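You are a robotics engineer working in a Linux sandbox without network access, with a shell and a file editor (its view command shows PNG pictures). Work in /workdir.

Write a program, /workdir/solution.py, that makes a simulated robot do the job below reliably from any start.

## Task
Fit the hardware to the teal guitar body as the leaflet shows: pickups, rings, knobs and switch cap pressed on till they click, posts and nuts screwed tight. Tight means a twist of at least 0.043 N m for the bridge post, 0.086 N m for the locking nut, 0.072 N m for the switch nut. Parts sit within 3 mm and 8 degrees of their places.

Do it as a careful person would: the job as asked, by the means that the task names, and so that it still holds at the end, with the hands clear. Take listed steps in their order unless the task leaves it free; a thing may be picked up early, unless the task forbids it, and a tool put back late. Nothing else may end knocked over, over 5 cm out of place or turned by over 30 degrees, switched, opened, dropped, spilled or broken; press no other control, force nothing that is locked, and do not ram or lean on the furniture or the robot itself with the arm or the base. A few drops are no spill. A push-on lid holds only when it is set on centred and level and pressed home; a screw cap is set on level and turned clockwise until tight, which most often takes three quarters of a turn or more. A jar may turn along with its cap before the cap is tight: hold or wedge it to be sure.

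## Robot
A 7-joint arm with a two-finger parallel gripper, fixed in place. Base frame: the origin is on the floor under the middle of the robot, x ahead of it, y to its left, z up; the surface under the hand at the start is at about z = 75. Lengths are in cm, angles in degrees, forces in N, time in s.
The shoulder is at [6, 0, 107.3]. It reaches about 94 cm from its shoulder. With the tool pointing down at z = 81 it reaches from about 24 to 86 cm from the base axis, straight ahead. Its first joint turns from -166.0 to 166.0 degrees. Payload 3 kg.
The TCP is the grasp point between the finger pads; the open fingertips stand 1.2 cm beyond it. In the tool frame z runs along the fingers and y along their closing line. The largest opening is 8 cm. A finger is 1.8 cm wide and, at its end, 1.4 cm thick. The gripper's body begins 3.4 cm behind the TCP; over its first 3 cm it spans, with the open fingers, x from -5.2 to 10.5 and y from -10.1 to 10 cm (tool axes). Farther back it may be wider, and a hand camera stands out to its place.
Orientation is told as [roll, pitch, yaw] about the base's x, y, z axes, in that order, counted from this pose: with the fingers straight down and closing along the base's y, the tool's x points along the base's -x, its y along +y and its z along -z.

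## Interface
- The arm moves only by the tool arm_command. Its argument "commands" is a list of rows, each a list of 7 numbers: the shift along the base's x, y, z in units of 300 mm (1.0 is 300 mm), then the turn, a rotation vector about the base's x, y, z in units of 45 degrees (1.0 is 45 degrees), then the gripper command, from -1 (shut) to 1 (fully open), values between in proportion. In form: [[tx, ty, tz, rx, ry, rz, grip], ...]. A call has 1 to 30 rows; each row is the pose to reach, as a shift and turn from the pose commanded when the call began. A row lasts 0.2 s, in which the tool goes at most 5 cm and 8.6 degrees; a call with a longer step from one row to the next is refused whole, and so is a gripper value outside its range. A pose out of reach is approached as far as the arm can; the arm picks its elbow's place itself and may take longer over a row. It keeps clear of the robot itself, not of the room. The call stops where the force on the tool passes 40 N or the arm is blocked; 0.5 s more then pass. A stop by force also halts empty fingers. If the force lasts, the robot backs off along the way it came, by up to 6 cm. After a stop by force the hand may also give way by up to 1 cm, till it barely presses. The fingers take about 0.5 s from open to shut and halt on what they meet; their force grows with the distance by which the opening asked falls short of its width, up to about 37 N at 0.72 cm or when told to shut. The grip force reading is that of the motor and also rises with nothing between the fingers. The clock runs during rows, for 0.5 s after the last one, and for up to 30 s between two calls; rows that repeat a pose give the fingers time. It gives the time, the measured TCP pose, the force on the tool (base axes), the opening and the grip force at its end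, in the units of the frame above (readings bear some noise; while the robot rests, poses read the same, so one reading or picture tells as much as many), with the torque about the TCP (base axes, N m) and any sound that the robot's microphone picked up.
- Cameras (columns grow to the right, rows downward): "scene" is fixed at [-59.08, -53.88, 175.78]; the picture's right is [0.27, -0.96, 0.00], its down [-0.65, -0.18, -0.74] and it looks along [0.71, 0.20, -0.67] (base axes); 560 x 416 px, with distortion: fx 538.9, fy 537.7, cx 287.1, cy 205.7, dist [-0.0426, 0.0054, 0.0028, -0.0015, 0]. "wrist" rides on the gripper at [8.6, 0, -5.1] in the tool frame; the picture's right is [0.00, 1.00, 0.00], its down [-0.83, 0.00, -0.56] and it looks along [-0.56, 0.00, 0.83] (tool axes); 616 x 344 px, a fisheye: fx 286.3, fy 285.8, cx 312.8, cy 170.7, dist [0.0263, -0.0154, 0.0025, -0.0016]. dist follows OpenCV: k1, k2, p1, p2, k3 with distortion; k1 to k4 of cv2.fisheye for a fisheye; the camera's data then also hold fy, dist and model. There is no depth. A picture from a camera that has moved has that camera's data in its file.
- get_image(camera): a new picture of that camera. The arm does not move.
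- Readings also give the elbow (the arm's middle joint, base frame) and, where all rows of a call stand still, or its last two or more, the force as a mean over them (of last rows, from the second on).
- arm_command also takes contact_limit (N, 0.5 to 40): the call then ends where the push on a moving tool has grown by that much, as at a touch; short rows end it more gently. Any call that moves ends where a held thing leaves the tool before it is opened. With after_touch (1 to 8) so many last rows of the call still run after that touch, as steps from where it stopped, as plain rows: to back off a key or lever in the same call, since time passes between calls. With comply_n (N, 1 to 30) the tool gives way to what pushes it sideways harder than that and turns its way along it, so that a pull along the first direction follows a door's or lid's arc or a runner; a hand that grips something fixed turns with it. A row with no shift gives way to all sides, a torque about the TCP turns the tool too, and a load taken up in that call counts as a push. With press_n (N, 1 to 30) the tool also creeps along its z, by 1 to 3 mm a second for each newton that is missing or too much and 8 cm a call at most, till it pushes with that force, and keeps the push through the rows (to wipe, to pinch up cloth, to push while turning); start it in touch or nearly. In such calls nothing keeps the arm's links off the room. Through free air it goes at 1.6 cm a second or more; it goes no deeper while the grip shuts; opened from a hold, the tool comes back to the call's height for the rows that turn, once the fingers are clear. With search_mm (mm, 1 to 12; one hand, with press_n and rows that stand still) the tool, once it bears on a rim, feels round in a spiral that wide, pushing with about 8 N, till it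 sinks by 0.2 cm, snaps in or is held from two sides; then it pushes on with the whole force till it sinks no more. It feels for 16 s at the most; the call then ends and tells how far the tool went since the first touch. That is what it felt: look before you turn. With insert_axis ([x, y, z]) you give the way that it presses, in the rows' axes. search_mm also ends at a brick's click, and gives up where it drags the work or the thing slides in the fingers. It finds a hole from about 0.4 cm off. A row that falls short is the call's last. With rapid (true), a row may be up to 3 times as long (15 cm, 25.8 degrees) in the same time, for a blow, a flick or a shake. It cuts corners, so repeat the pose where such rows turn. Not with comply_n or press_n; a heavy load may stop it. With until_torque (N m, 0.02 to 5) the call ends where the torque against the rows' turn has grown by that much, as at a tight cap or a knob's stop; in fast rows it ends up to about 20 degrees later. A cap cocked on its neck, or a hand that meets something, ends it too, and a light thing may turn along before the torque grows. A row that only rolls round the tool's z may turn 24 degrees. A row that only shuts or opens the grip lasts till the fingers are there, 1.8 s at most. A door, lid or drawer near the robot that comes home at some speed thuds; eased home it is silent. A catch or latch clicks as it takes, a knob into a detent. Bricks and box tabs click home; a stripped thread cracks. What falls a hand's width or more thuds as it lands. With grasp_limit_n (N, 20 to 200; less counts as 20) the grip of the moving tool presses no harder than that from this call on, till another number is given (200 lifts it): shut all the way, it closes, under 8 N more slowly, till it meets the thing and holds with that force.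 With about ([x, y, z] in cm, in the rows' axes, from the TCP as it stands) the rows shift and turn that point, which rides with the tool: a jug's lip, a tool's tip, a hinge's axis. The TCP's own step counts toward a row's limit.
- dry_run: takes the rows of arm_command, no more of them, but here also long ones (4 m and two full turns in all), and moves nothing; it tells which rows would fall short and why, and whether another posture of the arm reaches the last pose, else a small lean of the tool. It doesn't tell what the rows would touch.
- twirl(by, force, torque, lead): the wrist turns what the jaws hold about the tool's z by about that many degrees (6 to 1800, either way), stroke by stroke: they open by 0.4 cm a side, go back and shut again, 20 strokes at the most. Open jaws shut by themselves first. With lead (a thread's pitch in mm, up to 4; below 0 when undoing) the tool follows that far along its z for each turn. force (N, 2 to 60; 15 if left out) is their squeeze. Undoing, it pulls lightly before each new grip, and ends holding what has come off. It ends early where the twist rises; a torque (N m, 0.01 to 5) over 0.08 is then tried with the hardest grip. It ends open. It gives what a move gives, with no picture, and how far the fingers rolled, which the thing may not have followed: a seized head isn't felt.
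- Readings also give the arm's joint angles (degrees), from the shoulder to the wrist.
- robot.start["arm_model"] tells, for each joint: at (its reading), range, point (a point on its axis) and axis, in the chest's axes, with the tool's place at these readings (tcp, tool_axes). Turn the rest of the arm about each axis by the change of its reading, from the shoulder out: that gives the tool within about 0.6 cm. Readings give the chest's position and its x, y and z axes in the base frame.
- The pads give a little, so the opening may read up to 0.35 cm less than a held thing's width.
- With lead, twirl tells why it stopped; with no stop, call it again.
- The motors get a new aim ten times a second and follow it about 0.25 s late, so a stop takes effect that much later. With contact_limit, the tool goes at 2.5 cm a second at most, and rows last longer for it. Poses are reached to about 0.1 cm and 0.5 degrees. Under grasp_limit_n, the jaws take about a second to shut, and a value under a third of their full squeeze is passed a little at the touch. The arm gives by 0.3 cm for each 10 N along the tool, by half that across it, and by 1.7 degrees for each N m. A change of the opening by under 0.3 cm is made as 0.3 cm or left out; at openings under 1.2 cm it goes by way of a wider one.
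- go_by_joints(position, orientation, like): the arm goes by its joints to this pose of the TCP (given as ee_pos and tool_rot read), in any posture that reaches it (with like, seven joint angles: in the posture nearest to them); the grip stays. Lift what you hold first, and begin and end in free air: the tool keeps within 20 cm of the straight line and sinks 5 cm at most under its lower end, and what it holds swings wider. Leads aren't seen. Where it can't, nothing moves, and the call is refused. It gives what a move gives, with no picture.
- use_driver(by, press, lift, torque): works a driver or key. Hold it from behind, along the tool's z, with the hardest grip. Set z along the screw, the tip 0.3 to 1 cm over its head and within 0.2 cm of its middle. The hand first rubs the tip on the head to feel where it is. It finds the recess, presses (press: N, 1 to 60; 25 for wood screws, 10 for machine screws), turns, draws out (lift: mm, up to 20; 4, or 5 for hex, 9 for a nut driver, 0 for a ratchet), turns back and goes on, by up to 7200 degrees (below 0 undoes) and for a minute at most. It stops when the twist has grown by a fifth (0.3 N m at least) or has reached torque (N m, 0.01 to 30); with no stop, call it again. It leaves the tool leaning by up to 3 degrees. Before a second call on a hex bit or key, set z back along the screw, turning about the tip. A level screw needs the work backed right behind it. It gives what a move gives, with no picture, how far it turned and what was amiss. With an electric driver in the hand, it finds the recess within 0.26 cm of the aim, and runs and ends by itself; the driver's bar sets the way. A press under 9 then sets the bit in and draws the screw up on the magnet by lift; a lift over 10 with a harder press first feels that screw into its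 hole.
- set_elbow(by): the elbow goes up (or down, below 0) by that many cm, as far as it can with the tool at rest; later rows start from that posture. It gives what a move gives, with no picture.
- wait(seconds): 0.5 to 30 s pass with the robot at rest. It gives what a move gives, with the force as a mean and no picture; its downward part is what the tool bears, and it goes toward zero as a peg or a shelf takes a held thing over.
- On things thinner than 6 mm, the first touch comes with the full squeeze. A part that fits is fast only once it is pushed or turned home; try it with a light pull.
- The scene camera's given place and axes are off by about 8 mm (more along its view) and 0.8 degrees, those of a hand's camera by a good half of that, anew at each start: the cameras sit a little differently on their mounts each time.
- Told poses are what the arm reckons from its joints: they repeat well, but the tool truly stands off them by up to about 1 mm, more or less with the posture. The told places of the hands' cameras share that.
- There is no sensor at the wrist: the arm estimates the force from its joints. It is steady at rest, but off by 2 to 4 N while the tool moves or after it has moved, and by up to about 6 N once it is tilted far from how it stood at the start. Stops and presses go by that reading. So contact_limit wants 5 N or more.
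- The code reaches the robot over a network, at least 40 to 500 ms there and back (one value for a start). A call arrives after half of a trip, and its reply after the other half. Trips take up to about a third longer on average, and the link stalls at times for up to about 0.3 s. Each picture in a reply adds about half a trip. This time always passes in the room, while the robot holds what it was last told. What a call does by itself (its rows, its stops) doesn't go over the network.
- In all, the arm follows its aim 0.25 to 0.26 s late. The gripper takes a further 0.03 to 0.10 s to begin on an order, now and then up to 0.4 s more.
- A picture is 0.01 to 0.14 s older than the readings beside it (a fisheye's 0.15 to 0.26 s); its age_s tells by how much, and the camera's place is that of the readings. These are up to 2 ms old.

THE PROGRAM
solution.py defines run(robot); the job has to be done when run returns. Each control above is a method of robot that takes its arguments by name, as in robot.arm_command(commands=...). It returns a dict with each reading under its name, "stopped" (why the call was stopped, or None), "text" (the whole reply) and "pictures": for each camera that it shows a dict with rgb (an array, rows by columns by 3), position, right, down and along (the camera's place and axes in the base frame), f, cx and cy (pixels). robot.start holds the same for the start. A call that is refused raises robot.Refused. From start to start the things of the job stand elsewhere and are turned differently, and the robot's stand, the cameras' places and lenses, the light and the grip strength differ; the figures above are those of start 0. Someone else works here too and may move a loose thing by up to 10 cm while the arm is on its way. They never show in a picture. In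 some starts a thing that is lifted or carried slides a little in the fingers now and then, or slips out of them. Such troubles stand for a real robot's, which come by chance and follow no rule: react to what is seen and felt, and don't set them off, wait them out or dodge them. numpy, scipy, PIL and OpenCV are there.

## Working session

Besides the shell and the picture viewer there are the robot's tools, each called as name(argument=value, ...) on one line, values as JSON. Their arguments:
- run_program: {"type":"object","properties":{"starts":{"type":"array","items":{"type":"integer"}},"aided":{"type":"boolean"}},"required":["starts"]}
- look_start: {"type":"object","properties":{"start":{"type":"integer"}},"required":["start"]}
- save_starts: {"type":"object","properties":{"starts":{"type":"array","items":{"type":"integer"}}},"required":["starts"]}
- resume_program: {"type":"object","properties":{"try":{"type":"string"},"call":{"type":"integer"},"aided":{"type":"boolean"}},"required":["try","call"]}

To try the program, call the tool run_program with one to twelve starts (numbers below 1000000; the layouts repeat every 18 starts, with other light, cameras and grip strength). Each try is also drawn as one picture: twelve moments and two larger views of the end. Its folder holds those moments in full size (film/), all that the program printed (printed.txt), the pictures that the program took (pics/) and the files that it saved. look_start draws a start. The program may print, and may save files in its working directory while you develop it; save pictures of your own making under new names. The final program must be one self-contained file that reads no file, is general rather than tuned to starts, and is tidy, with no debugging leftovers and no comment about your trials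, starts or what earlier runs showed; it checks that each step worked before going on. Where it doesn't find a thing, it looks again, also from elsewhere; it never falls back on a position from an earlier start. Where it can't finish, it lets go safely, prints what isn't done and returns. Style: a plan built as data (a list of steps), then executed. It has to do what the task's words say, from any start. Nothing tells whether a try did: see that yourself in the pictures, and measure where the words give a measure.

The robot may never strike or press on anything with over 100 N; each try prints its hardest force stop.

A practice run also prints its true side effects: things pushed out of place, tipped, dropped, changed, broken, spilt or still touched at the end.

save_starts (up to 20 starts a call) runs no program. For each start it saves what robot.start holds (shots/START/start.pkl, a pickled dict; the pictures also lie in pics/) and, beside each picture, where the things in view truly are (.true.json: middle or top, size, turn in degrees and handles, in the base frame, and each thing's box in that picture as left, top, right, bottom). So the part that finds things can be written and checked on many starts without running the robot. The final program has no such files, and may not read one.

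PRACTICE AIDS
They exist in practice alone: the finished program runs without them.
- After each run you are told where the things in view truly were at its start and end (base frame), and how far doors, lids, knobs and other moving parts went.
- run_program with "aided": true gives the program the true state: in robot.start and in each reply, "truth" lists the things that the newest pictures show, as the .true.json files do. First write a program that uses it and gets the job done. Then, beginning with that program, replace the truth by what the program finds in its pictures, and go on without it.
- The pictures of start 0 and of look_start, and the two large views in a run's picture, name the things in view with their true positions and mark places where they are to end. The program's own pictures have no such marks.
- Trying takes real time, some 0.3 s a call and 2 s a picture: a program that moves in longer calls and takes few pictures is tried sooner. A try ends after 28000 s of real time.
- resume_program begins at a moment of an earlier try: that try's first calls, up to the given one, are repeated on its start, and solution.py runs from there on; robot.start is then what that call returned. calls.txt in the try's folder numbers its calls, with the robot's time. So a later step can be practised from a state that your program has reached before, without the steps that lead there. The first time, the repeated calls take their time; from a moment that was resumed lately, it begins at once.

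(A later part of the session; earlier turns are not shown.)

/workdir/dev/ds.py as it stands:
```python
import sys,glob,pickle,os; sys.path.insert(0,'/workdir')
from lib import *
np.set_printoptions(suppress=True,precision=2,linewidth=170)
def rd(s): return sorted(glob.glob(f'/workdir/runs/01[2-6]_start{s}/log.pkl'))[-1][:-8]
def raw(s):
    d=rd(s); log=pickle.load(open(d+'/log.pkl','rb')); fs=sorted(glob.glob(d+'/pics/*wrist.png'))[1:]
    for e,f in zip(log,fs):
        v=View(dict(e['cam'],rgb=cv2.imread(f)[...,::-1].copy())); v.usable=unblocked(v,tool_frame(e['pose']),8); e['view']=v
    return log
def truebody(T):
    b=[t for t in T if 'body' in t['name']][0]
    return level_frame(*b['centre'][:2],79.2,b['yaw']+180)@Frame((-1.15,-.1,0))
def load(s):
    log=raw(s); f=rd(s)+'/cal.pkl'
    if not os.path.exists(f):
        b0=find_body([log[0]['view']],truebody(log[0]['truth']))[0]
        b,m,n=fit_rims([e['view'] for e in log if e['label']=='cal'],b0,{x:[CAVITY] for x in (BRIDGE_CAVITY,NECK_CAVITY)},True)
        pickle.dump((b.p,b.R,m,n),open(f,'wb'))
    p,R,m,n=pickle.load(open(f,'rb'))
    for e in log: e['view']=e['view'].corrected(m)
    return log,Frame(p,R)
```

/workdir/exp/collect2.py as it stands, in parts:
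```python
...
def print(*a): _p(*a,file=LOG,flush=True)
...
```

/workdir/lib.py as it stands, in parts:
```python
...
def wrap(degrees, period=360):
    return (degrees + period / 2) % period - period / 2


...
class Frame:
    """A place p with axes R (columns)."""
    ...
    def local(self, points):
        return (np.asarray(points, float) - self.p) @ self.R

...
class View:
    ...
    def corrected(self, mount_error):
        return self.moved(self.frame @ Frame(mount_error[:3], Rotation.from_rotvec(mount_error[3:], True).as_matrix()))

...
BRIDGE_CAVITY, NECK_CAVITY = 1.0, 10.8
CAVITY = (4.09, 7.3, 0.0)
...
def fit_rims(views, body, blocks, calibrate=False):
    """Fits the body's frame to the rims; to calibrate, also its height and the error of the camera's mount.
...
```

View /workdir/pics/tmp.png

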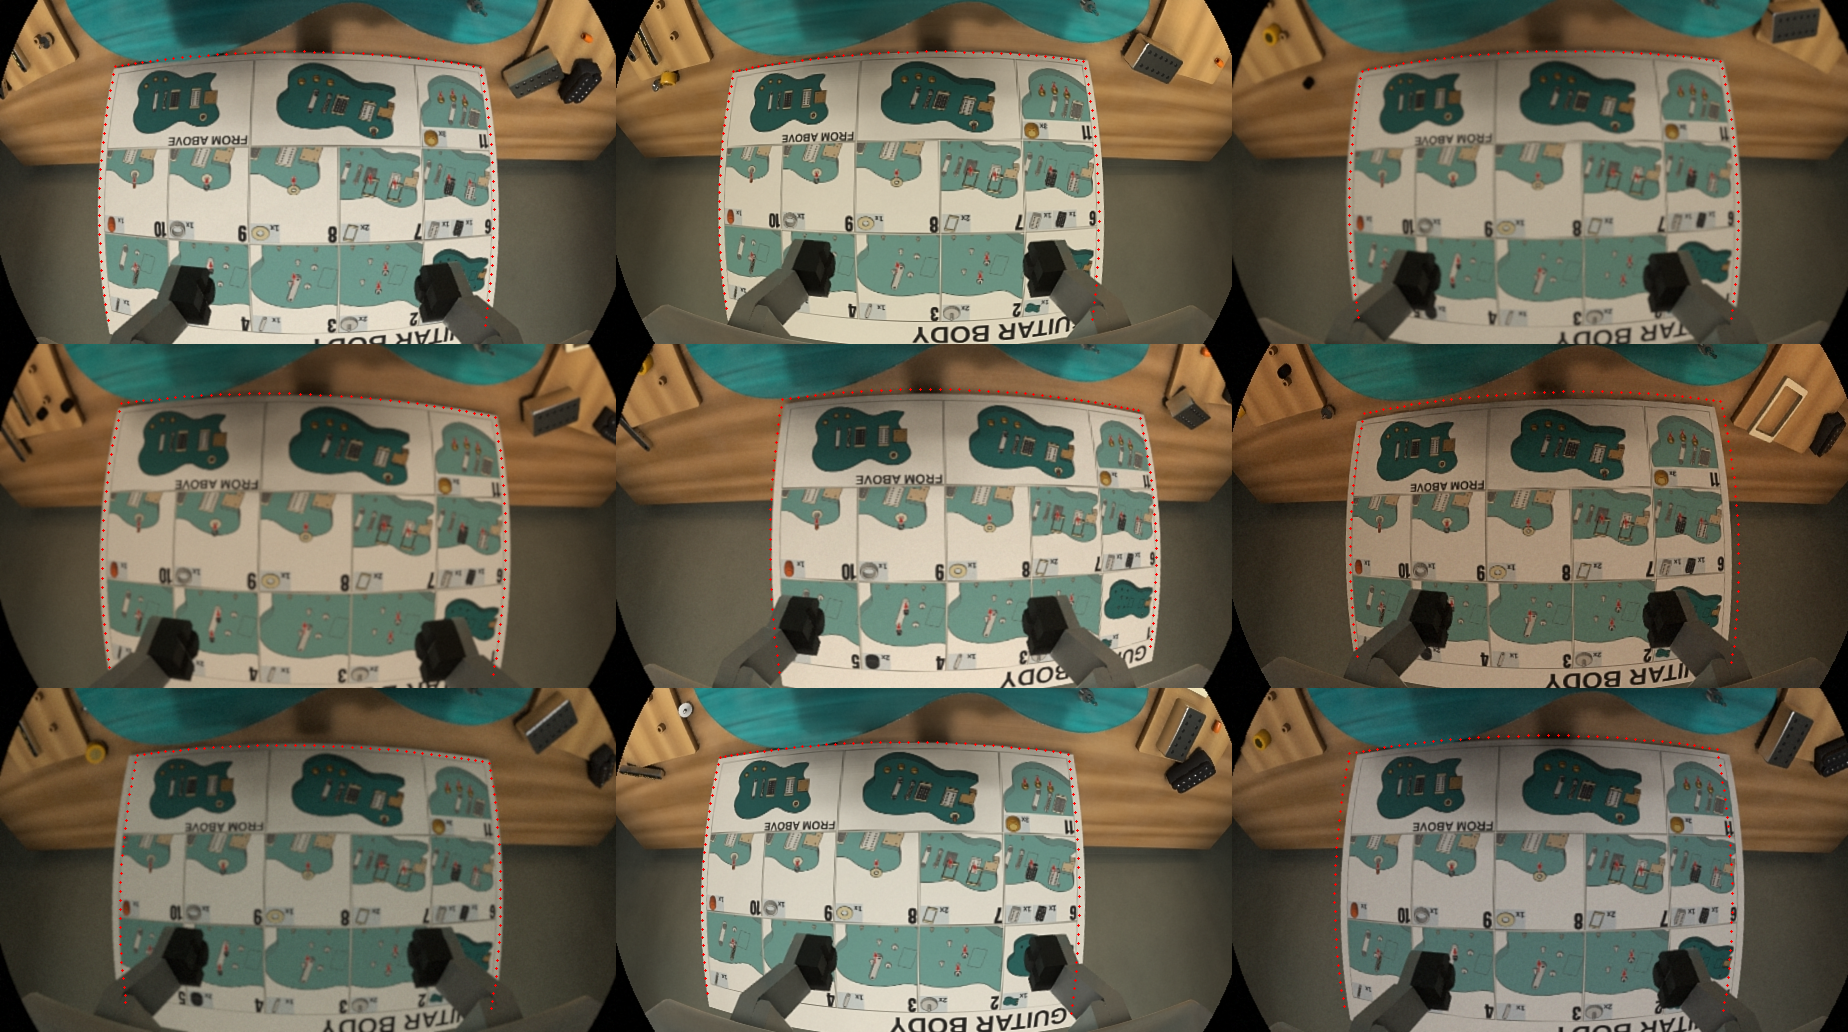

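```bash
cd /workdir/dev && cat > c1.py <<'E'
from ds import *
BL={x:[CAVITY] for x in (BRIDGE_CAVITY,NECK_CAVITY)}
for s in range(18):
    log=raw(s); p,R,m,n=pickle.load(open(rd(s)+'/cal.pkl','rb')); B=Frame(p,R); T=truebody(log[0]['truth'])
    print(s,T.local(B.p).round(2),round(wrap(B.yaw-T.yaw),2),m.round(2),n,end=' || ')
    cal=[e['view'] for e in log if e['label']=='cal']
    ex=[e['view'] for e in log if e['label'] in('top','survey','leaflet') and fit_rims([e['view'].corrected(m)],B,BL)[2]>50]
    b,m,n=fit_rims(cal+ex,B,BL,True)
    print(len(ex),T.local(b.p).round(2),round(wrap(b.yaw-T.yaw),2),m.round(2),n)
print([(e['pose'].round(0),B.local(e['view'].frame.p).round(0)) for e in log if e['label']=='cal'])
E
python3 c1.py
```

```text
0 [ 0.07 -0.13  0.01] 0.23 [-0.06 -0.5  -0.1  -0.35  0.27  0.39] 396 || 4 [ 0.07 -0.11  0.01] -0.02 [-0.02 -0.51 -0.1  -0.41  0.12  0.62] 677
1 [0.12 0.2  0.  ] -0.26 [-0.08 -0.16 -0.44 -0.74  0.16 -0.04] 385 || 4 [0.11 0.17 0.01] 0.0 [-0.04 -0.14 -0.45 -0.7   0.04 -0.37] 662
2 [ 0.03 -0.02  0.04] 0.43 [-0.11  0.33 -1.18  0.01  0.43 -0.43] 391 || 4 [0.03 0.02 0.04] 0.04 [ 0.    0.32 -1.2  -0.01  0.06 -0.18] 716
3 [-0.01  0.26  0.01] -0.47 [ 0.19 -0.5  -0.34 -0.47 -0.33  0.11] 396 || 4 [-0.01  0.22  0.02] -0.07 [ 0.22 -0.49 -0.34 -0.43 -0.4  -0.34] 675
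4 [ 0.16  0.19 -0.06] 0.47 [ 0.08  0.06 -0.16 -0.15  0.29 -0.54] 372 || 4 [ 0.16  0.24 -0.04] -0.0 [ 0.14  0.14 -0.17  0.06  0.07 -0.14] 671
5 [0.2  0.11 0.03] -0.13 [ 0.5   0.12  0.38  0.29  0.33 -0.4 ] 407 || 3 [0.2  0.09 0.03] 0.09 [ 0.51  0.1   0.38  0.26  0.32 -0.64] 638
6 [-0.01 -0.11  0.08] 0.41 [ 0.15 -0.59  0.8  -0.51  0.36 -0.41] 341 || 3 [-0.01 -0.04  0.08] -0.33 [ 0.25 -0.57  0.79 -0.43 -0.01  0.23] 493
7 [ 0.01 -0.05 -0.01] 0.12 [-0.32 -0.51  0.85 -0.26  0.08 -0.11] 395 || 3 [ 0.01 -0.05 -0.01] 0.03 [-0.26 -0.52  0.83 -0.31 -0.12 -0.09] 612
8 [0.15 0.26 0.1 ] -0.9 [ 0.17 -0.03 -0.42 -0.33  0.46  0.99] 358 || 4 [0.15 0.15 0.1 ] 0.14 [ 0.16 -0.03 -0.43 -0.3   0.6  -0.05] 647
9 [ 0.05  0.04 -0.  ] -0.12 [ 0.42  0.11  0.54  0.37 -0.16  0.43] 366 || 3 [ 0.05  0.04 -0.  ] -0.16 [ 0.38  0.14  0.53  0.46 -0.04  0.49] 593
10 [-0.12 -0.1  -0.02] 1.54 [-0.23  0.1  -0.87 -0.1   0.39 -1.7 ] 344 || 5 [-0.12  0.11 -0.04] -0.2 [-0.07  0.03 -0.86 -0.3  -0.14 -0.1 ] 673
11 [ 0.01 -0.01  0.03] -0.12 [-0.31  0.12  0.7  -0.17 -0.13  0.25] 386 || 3 [ 0.01 -0.04  0.04] 0.12 [-0.25  0.14  0.68 -0.11 -0.28 -0.06] 618
12 [ 0.02 -0.13 -0.  ] 1.37 [ 0.16  0.42 -0.43  0.03  0.34 -1.04] 358 || 5 [0.01 0.01 0.02] -0.08 [ 0.31  0.41 -0.49 -0.05 -0.25  0.26] 670
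13 [-0.02  0.18 -0.05] -0.55 [-0.06 -0.5  -0.18 -0.6  -0.25  0.07] 394 || 3 [-0.02  0.13 -0.05] -0.01 [-0.07 -0.5  -0.19 -0.6  -0.18 -0.47] 614
14 [-0.03 -0.04  0.03] 0.15 [-0.13  0.14 -1.17  0.42  0.22 -0.43] 389 || 5 [-0.03 -0.01  0.03] -0.09 [-0.1   0.13 -1.18  0.39  0.14 -0.21] 755
15 [0.13 0.23 0.05] -1.1 [ 0.05  0.63 -0.31 -0.1  -0.66  0.98] 340 || 5 [0.13 0.13 0.05] -0.16 [-0.06  0.61 -0.32 -0.17 -0.21  0.16] 664
16 [-0.02  0.09 -0.06] -1.16 [-0.23 -0.66 -0.1  -0.84 -0.82  0.96] 357 || 4 [-0.02  0.02 -0.06] -0.43 [-0.25 -0.63 -0.09 -0.76 -0.7   0.25] 560
17 [ 0.07  0.08 -0.1 ] 0.44 [ 0.16 -0.16 -0.01  0.15  0.04 -0.82] 399 || 4 [ 0.07  0.15 -0.1 ] -0.24 [ 0.21 -0.16  0.01  0.15 -0.17 -0.16] 642
[(array([ 48.,  17.,  88.,   0.,  -0., -80.]), array([14.,  1., 14.])), (array([ 48.,  12.,  87.,   0.,  30., -80.]), array([ 6., -0., 17.])), (array([45., 17., 93., -0.,  0.,  0.]), array([ 6., 11., 19.])), (array([53., 17., 87.,  0., 30.,  0.]), array([ 6., -0., 17.])), (array([48., 18., 88., -0.,  0., 90.]), array([-2., -0., 14.]))]
```

```bash
cd /workdir && ls -la . src dev exp && wc -l src/*.py
```

```text
.:
total 124
drwxr-xr-x 10 agent agent  4096 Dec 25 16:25 .
drwxr-xr-x 22 root  root   4096 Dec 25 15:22 ..
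drwxr-xr-x  2 agent agent  4096 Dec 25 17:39 __pycache__
-rwxr-xr-x  1 agent agent   192 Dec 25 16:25 build.sh
drwxr-xr-x  3 agent agent  4096 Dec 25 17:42 dev
drwxr-xr-x  2 agent agent  4096 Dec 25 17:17 exp
-rw-r--r--  1 agent agent 32980 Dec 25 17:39 lib.py
drwxr-xr-x  2 agent agent  4096 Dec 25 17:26 pics
drwxr-xr-x 49 agent agent  4096 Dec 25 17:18 runs
drwxr-xr-x 20 agent agent  4096 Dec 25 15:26 shots
-rw-r--r--  1 agent agent 32980 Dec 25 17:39 solution.py
drwxr-xr-x  2 agent agent  4096 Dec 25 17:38 src
drwxr-xr-x  3 agent agent  4096 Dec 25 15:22 start0

dev:
total 164
drwxr-xr-x  3 agent agent  4096 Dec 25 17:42 .
drwxr-xr-x 10 agent agent  4096 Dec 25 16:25 ..
drwxr-xr-x  2 agent agent  4096 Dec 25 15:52 __pycache__
-rw-r--r--  1 agent agent  2189 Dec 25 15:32 base0.py
-rw-r--r--  1 agent agent 12488 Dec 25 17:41 bench.pkl
-rw-r--r--  1 agent agent   681 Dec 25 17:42 c1.py
-rw-r--r--  1 agent agent  2776 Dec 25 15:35 cal1.py
-rw-r--r--  1 agent agent   942 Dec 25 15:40 cal2.py
-rw-r--r--  1 agent agent   860 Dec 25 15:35 cal7.npz
-rw-r--r--  1 agent agent  2176 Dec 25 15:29 cam.py
-rw-r--r--  1 agent agent   735 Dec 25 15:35 crop.py
-rw-r--r--  1 agent agent  1088 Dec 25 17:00 ds.py
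-rw-r--r--  1 agent agent   550 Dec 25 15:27 e1.py
-rw-r--r--  1 agent agent   405 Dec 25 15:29 e2.py
-rw-r--r--  1 agent agent   741 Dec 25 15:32 e3.py
-rw-r--r--  1 agent agent  1382 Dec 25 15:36 e4.py
-rw-r--r--  1 agent agent   823 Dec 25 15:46 e5.py
-rw-r--r--  1 agent agent   623 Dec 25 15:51 e6.py
-rw-r--r--  1 agent agent   629 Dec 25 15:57 e7.py
-rw-r--r--  1 agent agent  3179 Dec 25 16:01 e8.py
-rw-r--r--  1 agent agent   687 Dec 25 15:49 fg.py
-rw-r--r--  1 agent agent   815 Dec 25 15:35 fx.py
-rw-r--r--  1 agent agent   432 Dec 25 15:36 fx2.py
-rw-r--r--  1 agent agent  1472 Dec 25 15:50 fx3.py
-rw-r--r--  1 agent agent  1234 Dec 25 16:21 lay.py
-rw-r--r--  1 agent agent  2692 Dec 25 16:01 mech0.py
-rw-r--r--  1 agent agent   585 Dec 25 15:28 mont.py
-rw-r--r--  1 agent agent   580 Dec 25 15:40 pt.py
-rw-r--r--  1 agent agent   451 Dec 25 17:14 v1.py
-rw-r--r--  1 agent agent  1091 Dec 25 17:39 v10.py
-rw-r--r--  1 agent agent   835 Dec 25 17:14 v2.py
-rw-r--r--  1 agent agent   906 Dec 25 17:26 v3.py
-rw-r--r--  1 agent agent  1336 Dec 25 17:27 v4.py
-rw-r--r--  1 agent agent   805 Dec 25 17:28 v5.py
-rw-r--r--  1 agent agent  1047 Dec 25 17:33 v6.py
-rw-r--r--  1 agent agent   750 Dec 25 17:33 v7.py
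-rw-r--r--  1 agent agent  1108 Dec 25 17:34 v8.py
-rw-r--r--  1 agent agent  1847 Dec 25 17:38 v9.py

exp:
total 32
drwxr-xr-x  2 agent agent 4096 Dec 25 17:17 .
drwxr-xr-x 10 agent agent 4096 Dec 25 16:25 ..
-rw-r--r--  1 agent agent 2652 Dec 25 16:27 collect.py
-rw-r--r--  1 agent agent 3477 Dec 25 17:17 collect2.py
-rw-r--r--  1 agent agent  986 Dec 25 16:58 j1.py
-rw-r--r--  1 agent agent 5823 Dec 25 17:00 mech1.py
-rw-r--r--  1 agent agent 1270 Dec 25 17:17 mech2.py

src:
total 56
drwxr-xr-x  2 agent agent 4096 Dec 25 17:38 .
drwxr-xr-x 10 agent agent 4096 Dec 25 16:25 ..
-rw-r--r--  1 agent agent 2244 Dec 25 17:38 10_geometry.py
-rw-r--r--  1 agent agent 2794 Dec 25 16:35 20_camera.py
-rw-r--r--  1 agent agent 6625 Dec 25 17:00 30_arm.py
-rw-r--r--  1 agent agent 5104 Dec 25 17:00 35_relief.py
-rw-r--r--  1 agent agent 5737 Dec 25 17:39 40_shapes.py
-rw-r--r--  1 agent agent 6374 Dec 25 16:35 50_body.py
-rw-r--r--  1 agent agent 4102 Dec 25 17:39 55_bench.py
   90 src/10_geometry.py
   59 src/20_camera.py
  149 src/30_arm.py
  107 src/35_relief.py
  102 src/40_shapes.py
  123 src/50_body.py
   82 src/55_bench.py
  712 total
```

```bash
cd /workdir && cat src/10_geometry.py src/20_camera.py src/30_arm.py
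```

```text
"""Fits the hardware to the teal guitar body, in the order of the leaflet.

Lengths are in cm, angles in degrees, forces in N. A pose of the tool is [x, y, z, roll, pitch, yaw].
The body's frame has its origin on the top face, x toward the neck and y toward the knobs.
"""
import copy
import functools
import itertools

import cv2
import numpy as np
from scipy.optimize import least_squares
from scipy.spatial.transform import Rotation

X, Y, Z = np.eye(3)
FINGERS_DOWN = np.diag([-1.0, 1.0, -1.0])


class Trouble(Exception):
    """A step did not go as it should."""


# ---------------------------------------------------------------- geometry

def unit(v):
    return v / (np.linalg.norm(v, axis=-1, keepdims=True) + 1e-12)


def turn(axis, degrees):
    return Rotation.from_rotvec(unit(np.asarray(axis, float)) * degrees, degrees=True).as_matrix()


def angle_between(a, b):
    return np.degrees(np.arccos(np.clip(unit(a) @ unit(b), -1, 1)))


def heading(v):
    return np.degrees(np.arctan2(v[1], v[0]))


def wrap(degrees, period=360):
    return (degrees + period / 2) % period - period / 2


def grid(*axes):
    return np.array(list(itertools.product(*axes)), float)


class Frame:
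    """A place p with axes R (columns)."""

    def __init__(self, p=(0, 0, 0), R=np.eye(3)):
        self.p, self.R = np.array(p, float), np.array(R, float)

    def __call__(self, points):
        return np.asarray(points, float) @ self.R.T + self.p

    def __matmul__(self, other):
        return Frame(self(other.p), self.R @ other.R)

    def local(self, points):
        return (np.asarray(points, float) - self.p) @ self.R

    @property
    def inverse(self):
        return Frame(-self.p @ self.R, self.R.T)

    @property
    def up(self):
        return self.R[:, 2]

    @property
    def yaw(self):
        return heading(self.R[:, 0])


def level_frame(x, y, z, yaw):
    return Frame((x, y, z), turn(Z, yaw))


def tool_frame(pose):
    return Frame(pose[:3], Rotation.from_euler("xyz", pose[3:], degrees=True).as_matrix() @ FINGERS_DOWN)


def tool_pose(frame):
    return np.r_[frame.p, Rotation.from_matrix(frame.R @ FINGERS_DOWN).as_euler("xyz", degrees=True)]


def shifted(pose, shift):
    return pose + np.r_[shift, 0, 0, 0]


# ---------------------------------------------------------------- cameras

class View:
    """A picture with its camera. The frame's axes are the picture's right, down and along."""

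    def __init__(self, data):
        u, _, v = np.linalg.svd(np.array([data["right"], data["down"], data["along"]], float).T)
        self.frame = Frame(data["position"], u @ v)
        self.focal = np.array([data["f"], data.get("fy", data["f"])])
        self.centre = np.array([data["cx"], data["cy"]])
        self.dist = np.array(data.get("dist", np.zeros(5)), float)
        self.fisheye = data.get("model") == "fisheye"
        self.rgb = data["rgb"]
        self.usable = np.ones(self.rgb.shape[:2], np.float32)

    def moved(self, frame):
        view = copy.copy(self)
        view.frame = frame
        return view

    def corrected(self, mount_error):
        return self.moved(self.frame @ Frame(mount_error[:3], Rotation.from_rotvec(mount_error[3:], True).as_matrix()))

    def project(self, points):
        q, k = self.frame.local(points), self.dist
        if self.fisheye:
            r = np.hypot(q[..., 0], q[..., 1]) + 1e-12
            t = np.minimum(np.arctan2(r, q[..., 2]), 1.6)
            s = t * t
            scale = t * (1 + s * (k[0] + s * (k[1] + s * (k[2] + s * k[3])))) / r
            return q[..., :2] * scale[..., None] * self.focal + self.centre
        x, y = q[..., 0] / q[..., 2], q[..., 1] / q[..., 2]
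        s = x * x + y * y
        gain = 1 + s * (k[0] + s * (k[1] + s * k[4]))
        bent = [x * gain + 2 * k[2] * x * y + k[3] * (s + 2 * x * x),
                y * gain + 2 * k[3] * x * y + k[2] * (s + 2 * y * y)]
        return np.stack(bent, -1) * self.focal + self.centre


def sample(image, pixels):
    """The image's values at these pixels, zero outside it."""
    flat = np.asarray(pixels, np.float32).reshape(-1, 2)
    padded = np.pad(flat, ((0, -len(flat) % 1024), (0, 0))).reshape(-1, 1024, 2)
    values = cv2.remap(image, padded, None, cv2.INTER_LINEAR)
    return values.reshape(-1, *image.shape[2:])[:len(flat)].reshape(*pixels.shape[:-1], *image.shape[2:])


def unblocked(view, tool, opening):
    """The part of a picture of the hand's camera that shows neither the fingers nor the lens's dark rim."""
    height, width = view.usable.shape
    columns, rows = np.meshgrid(np.arange(width), np.arange(height))
    mask = (np.hypot(columns - view.centre[0], rows - view.centre[1]) < 1.03 * view.focal[0]).astype(np.float32)
    for side in (1, -1):
        for low, high, thick in ((-1.0, 1.2, 1.6), (-3.6, -0.8, 3.0)):
            corners = tool(grid((-1.2, 1.2), side * (opening / 2 + np.array([-0.2, thick])), (low, high)))
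            cv2.fillConvexPoly(mask, cv2.convexHull(view.project(corners).astype(np.int32)), 0)
    return mask


# ---------------------------------------------------------------- the arm

TIP = 1.2
WIDE_OPEN = 8.0


def finger_points(opening):
    """Points on the outside of the fingers, in the tool's frame."""
    across = np.linspace(-0.9, 0.9, 5)
    points = [grid(across, opening / 2 + np.linspace(0, thick, 5), [z])
              for z, thick in ((TIP, 1.4), (0.3, 1.4), (-0.7, 1.4), (-1.4, 2.0), (-2.2, 2.65))]
    points = np.vstack(points)
    return np.vstack([points, points * [1, -1, 1]])


PALM_POINTS = np.vstack([
    grid([-2.2, 0, 2.2], np.linspace(-10.1, 10.1, 13), [-3.5]),
    grid([-3.0, 3.0], np.linspace(-10.1, 10.1, 9), [-6.5, -10]),
    grid([-5.2], [-2.5, 0, 2.5], [-4.4, -8]),
    grid([5, 7, 8.7, 10.4], [-2.2, 0, 2.2], [-4.3]),
    grid([11.5], [-2.2, 0, 2.2], [-6.5]),
    [[6 * np.cos(a), 6 * np.sin(a), z] for a in np.arange(8) * np.pi / 4 for z in (-12, -17, -24)]])


def line(start, end, step=4.0, angle_step=7.5):
    """The rows from one pose to another."""
    change = end - start
    count = max(1, int(np.ceil(max(np.linalg.norm(change[:3]) / step, np.abs(change[3:]).sum() / angle_step))))
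    return [start + change * (i + 1) / count for i in range(count)]


class Arm:
    def __init__(self, robot):
        self.robot = robot
        start = robot.start
        self.model = {key: np.array(value, float) for key, value in start["arm_model"].items()}
        self.chest = Frame(start["chest position"], np.array(start["chest axes"]).T)
        self.shoulder = self.chest(self.model["point"][0])
        self.opening = WIDE_OPEN
        self.sounds = []
        self.note(start)

    def note(self, reply):
        self.reply = reply
        self.pose = np.r_[reply["ee_pos"], reply["tool_rot"]]
        self.joints = np.array(reply["joint angles"], float)
        self.pose[5] = self.unwound(self.pose, self.joints)
        self.width = reply["grip_width"]
        self.stopped = reply["stopped"]
        self.sounds += [text[6:].strip() for text in reply["text"].splitlines() if text.startswith("heard:")]
        return reply

    @property
    def tool(self):
        return tool_frame(self.pose)

    def forward(self, joints):
        """The tool's frame and each joint's point and axis at these joint angles."""
        moved, points, axes = self.chest, [], []
        for point, axis, change in zip(self.model["point"], self.model["axis"], joints - self.model["at"]):
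            points.append(moved(point))
            axes.append(moved.R @ axis)
            R = cv2.Rodrigues(axis * np.radians(change))[0]
            moved = moved @ Frame(point - R @ point, R)
        return moved @ Frame(self.model["tcp"], self.model["tool_axes"].T), np.array(points), np.array(axes)

    def posture(self, pose):
        """The pose with a yaw that the arm can take, and the joint angles there; None out of reach.

        The elbow is up, and swung to the left the more the nearer the hand is, where the arm would else lock.
        """
        goal = tool_frame(pose)
        away = (goal(-20.7 * Z) - self.shoulder) * [1, 1, 0]
        left = np.cross(Z, unit(away))
        swing = np.interp(np.linalg.norm(away), (22, 27, 33, 68), (26, 22, 14, 0))
        low, high = self.model["range"].T + [[4, 4, 4, 36, 20, 6, 10], [-4, -4, -4, -0.5, -20, -6, -10]]
        joints = [heading(away), 25, 0, 130, 0, 30, heading(away) - pose[5]] + min(swing, 18) * np.array([6, 0, -5, 0, 4, 0, -3])
        for _ in range(25):
            tool, points, axes = self.forward(joints)
            error = np.r_[goal.p - tool.p, 30 * cv2.Rodrigues(goal.R @ tool.R.T)[0].ravel(),
                          swing - (points[3] - self.shoulder) @ left]
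            if np.linalg.norm(error) < 0.2:
                middle = (low[6] + high[6]) / 2
                joints[6] = middle + wrap(joints[6] - middle)
                if (joints < low).any() or (joints > high).any():
                    return None
                return np.r_[pose[:5], self.unwound(pose, joints)], joints
            elbow = np.cross(axes, points[3] - points) @ left * (np.arange(7) < 3)
            jacobian = np.c_[np.cross(axes, tool.p - points), 30 * axes, elbow].T
            step = np.degrees(jacobian.T @ np.linalg.solve(jacobian @ jacobian.T + np.eye(7), error))
            joints += step * min(1, 30 / np.abs(step).max())
        return None

    def unwound(self, pose, joints):
        """The pose's yaw within the one turn that the last joint can make."""
        near = heading(pose[:3] - self.shoulder) - joints[6]
        return near + wrap(pose[5] - near)

    def command(self, rows, **options):
        grip = self.opening / 4 - 1
        return self.note(self.robot.arm_command(commands=[[*map(float, row), grip] for row in rows], **options))

    def follow(self, path, **options):
        """Runs through the poses, one a row. Tells whether it got through without a stop."""
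        path = list(path)
        while path:
            path = line(self.pose, path[0], 4.8, 8.4) + path[1:]
            start, rows = self.tool, []
            while path and len(rows) < 30:
                frame = tool_frame(path[0])
                spin = Rotation.from_matrix(frame.R @ start.R.T).as_rotvec(degrees=True)
                if np.linalg.norm(spin) > 170:
                    break
                rows.append(np.r_[(frame.p - start.p) / 30, spin / 45])
                last = path.pop(0)
            self.command(rows, **options)
            if self.stopped or np.abs(self.pose - last).max() > 4:
                return False
        return True

    def move(self, pose, step=4.0, **options):
        return self.follow(line(self.pose, pose, step), **options)

    def swing_to(self, pose, joints):
        """Goes by the joints. Tells whether it got there."""
        try:
            self.note(self.robot.go_by_joints(position=pose[:3].tolist(), like=joints.tolist(),
                                              orientation=wrap(pose[3:]).tolist()))
        except self.robot.Refused:
            return False
        return not self.stopped

    def settle(self, pose):
        """Takes out what is left of the error in reaching a pose."""
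        for _ in range(3):
            error = np.abs(pose - self.pose)
            if error[:3].max() < 0.025 and error[3:].max() < 0.3:
                break
            self.follow(line(self.pose, pose) + [pose])

    def rest(self, rows=2, **options):
        return self.command([np.zeros(6)] * rows, **options)

    def jaws(self, opening, **options):
        self.opening = float(np.clip(opening, 0, WIDE_OPEN))
        self.rest(**options)
        return self.width
```

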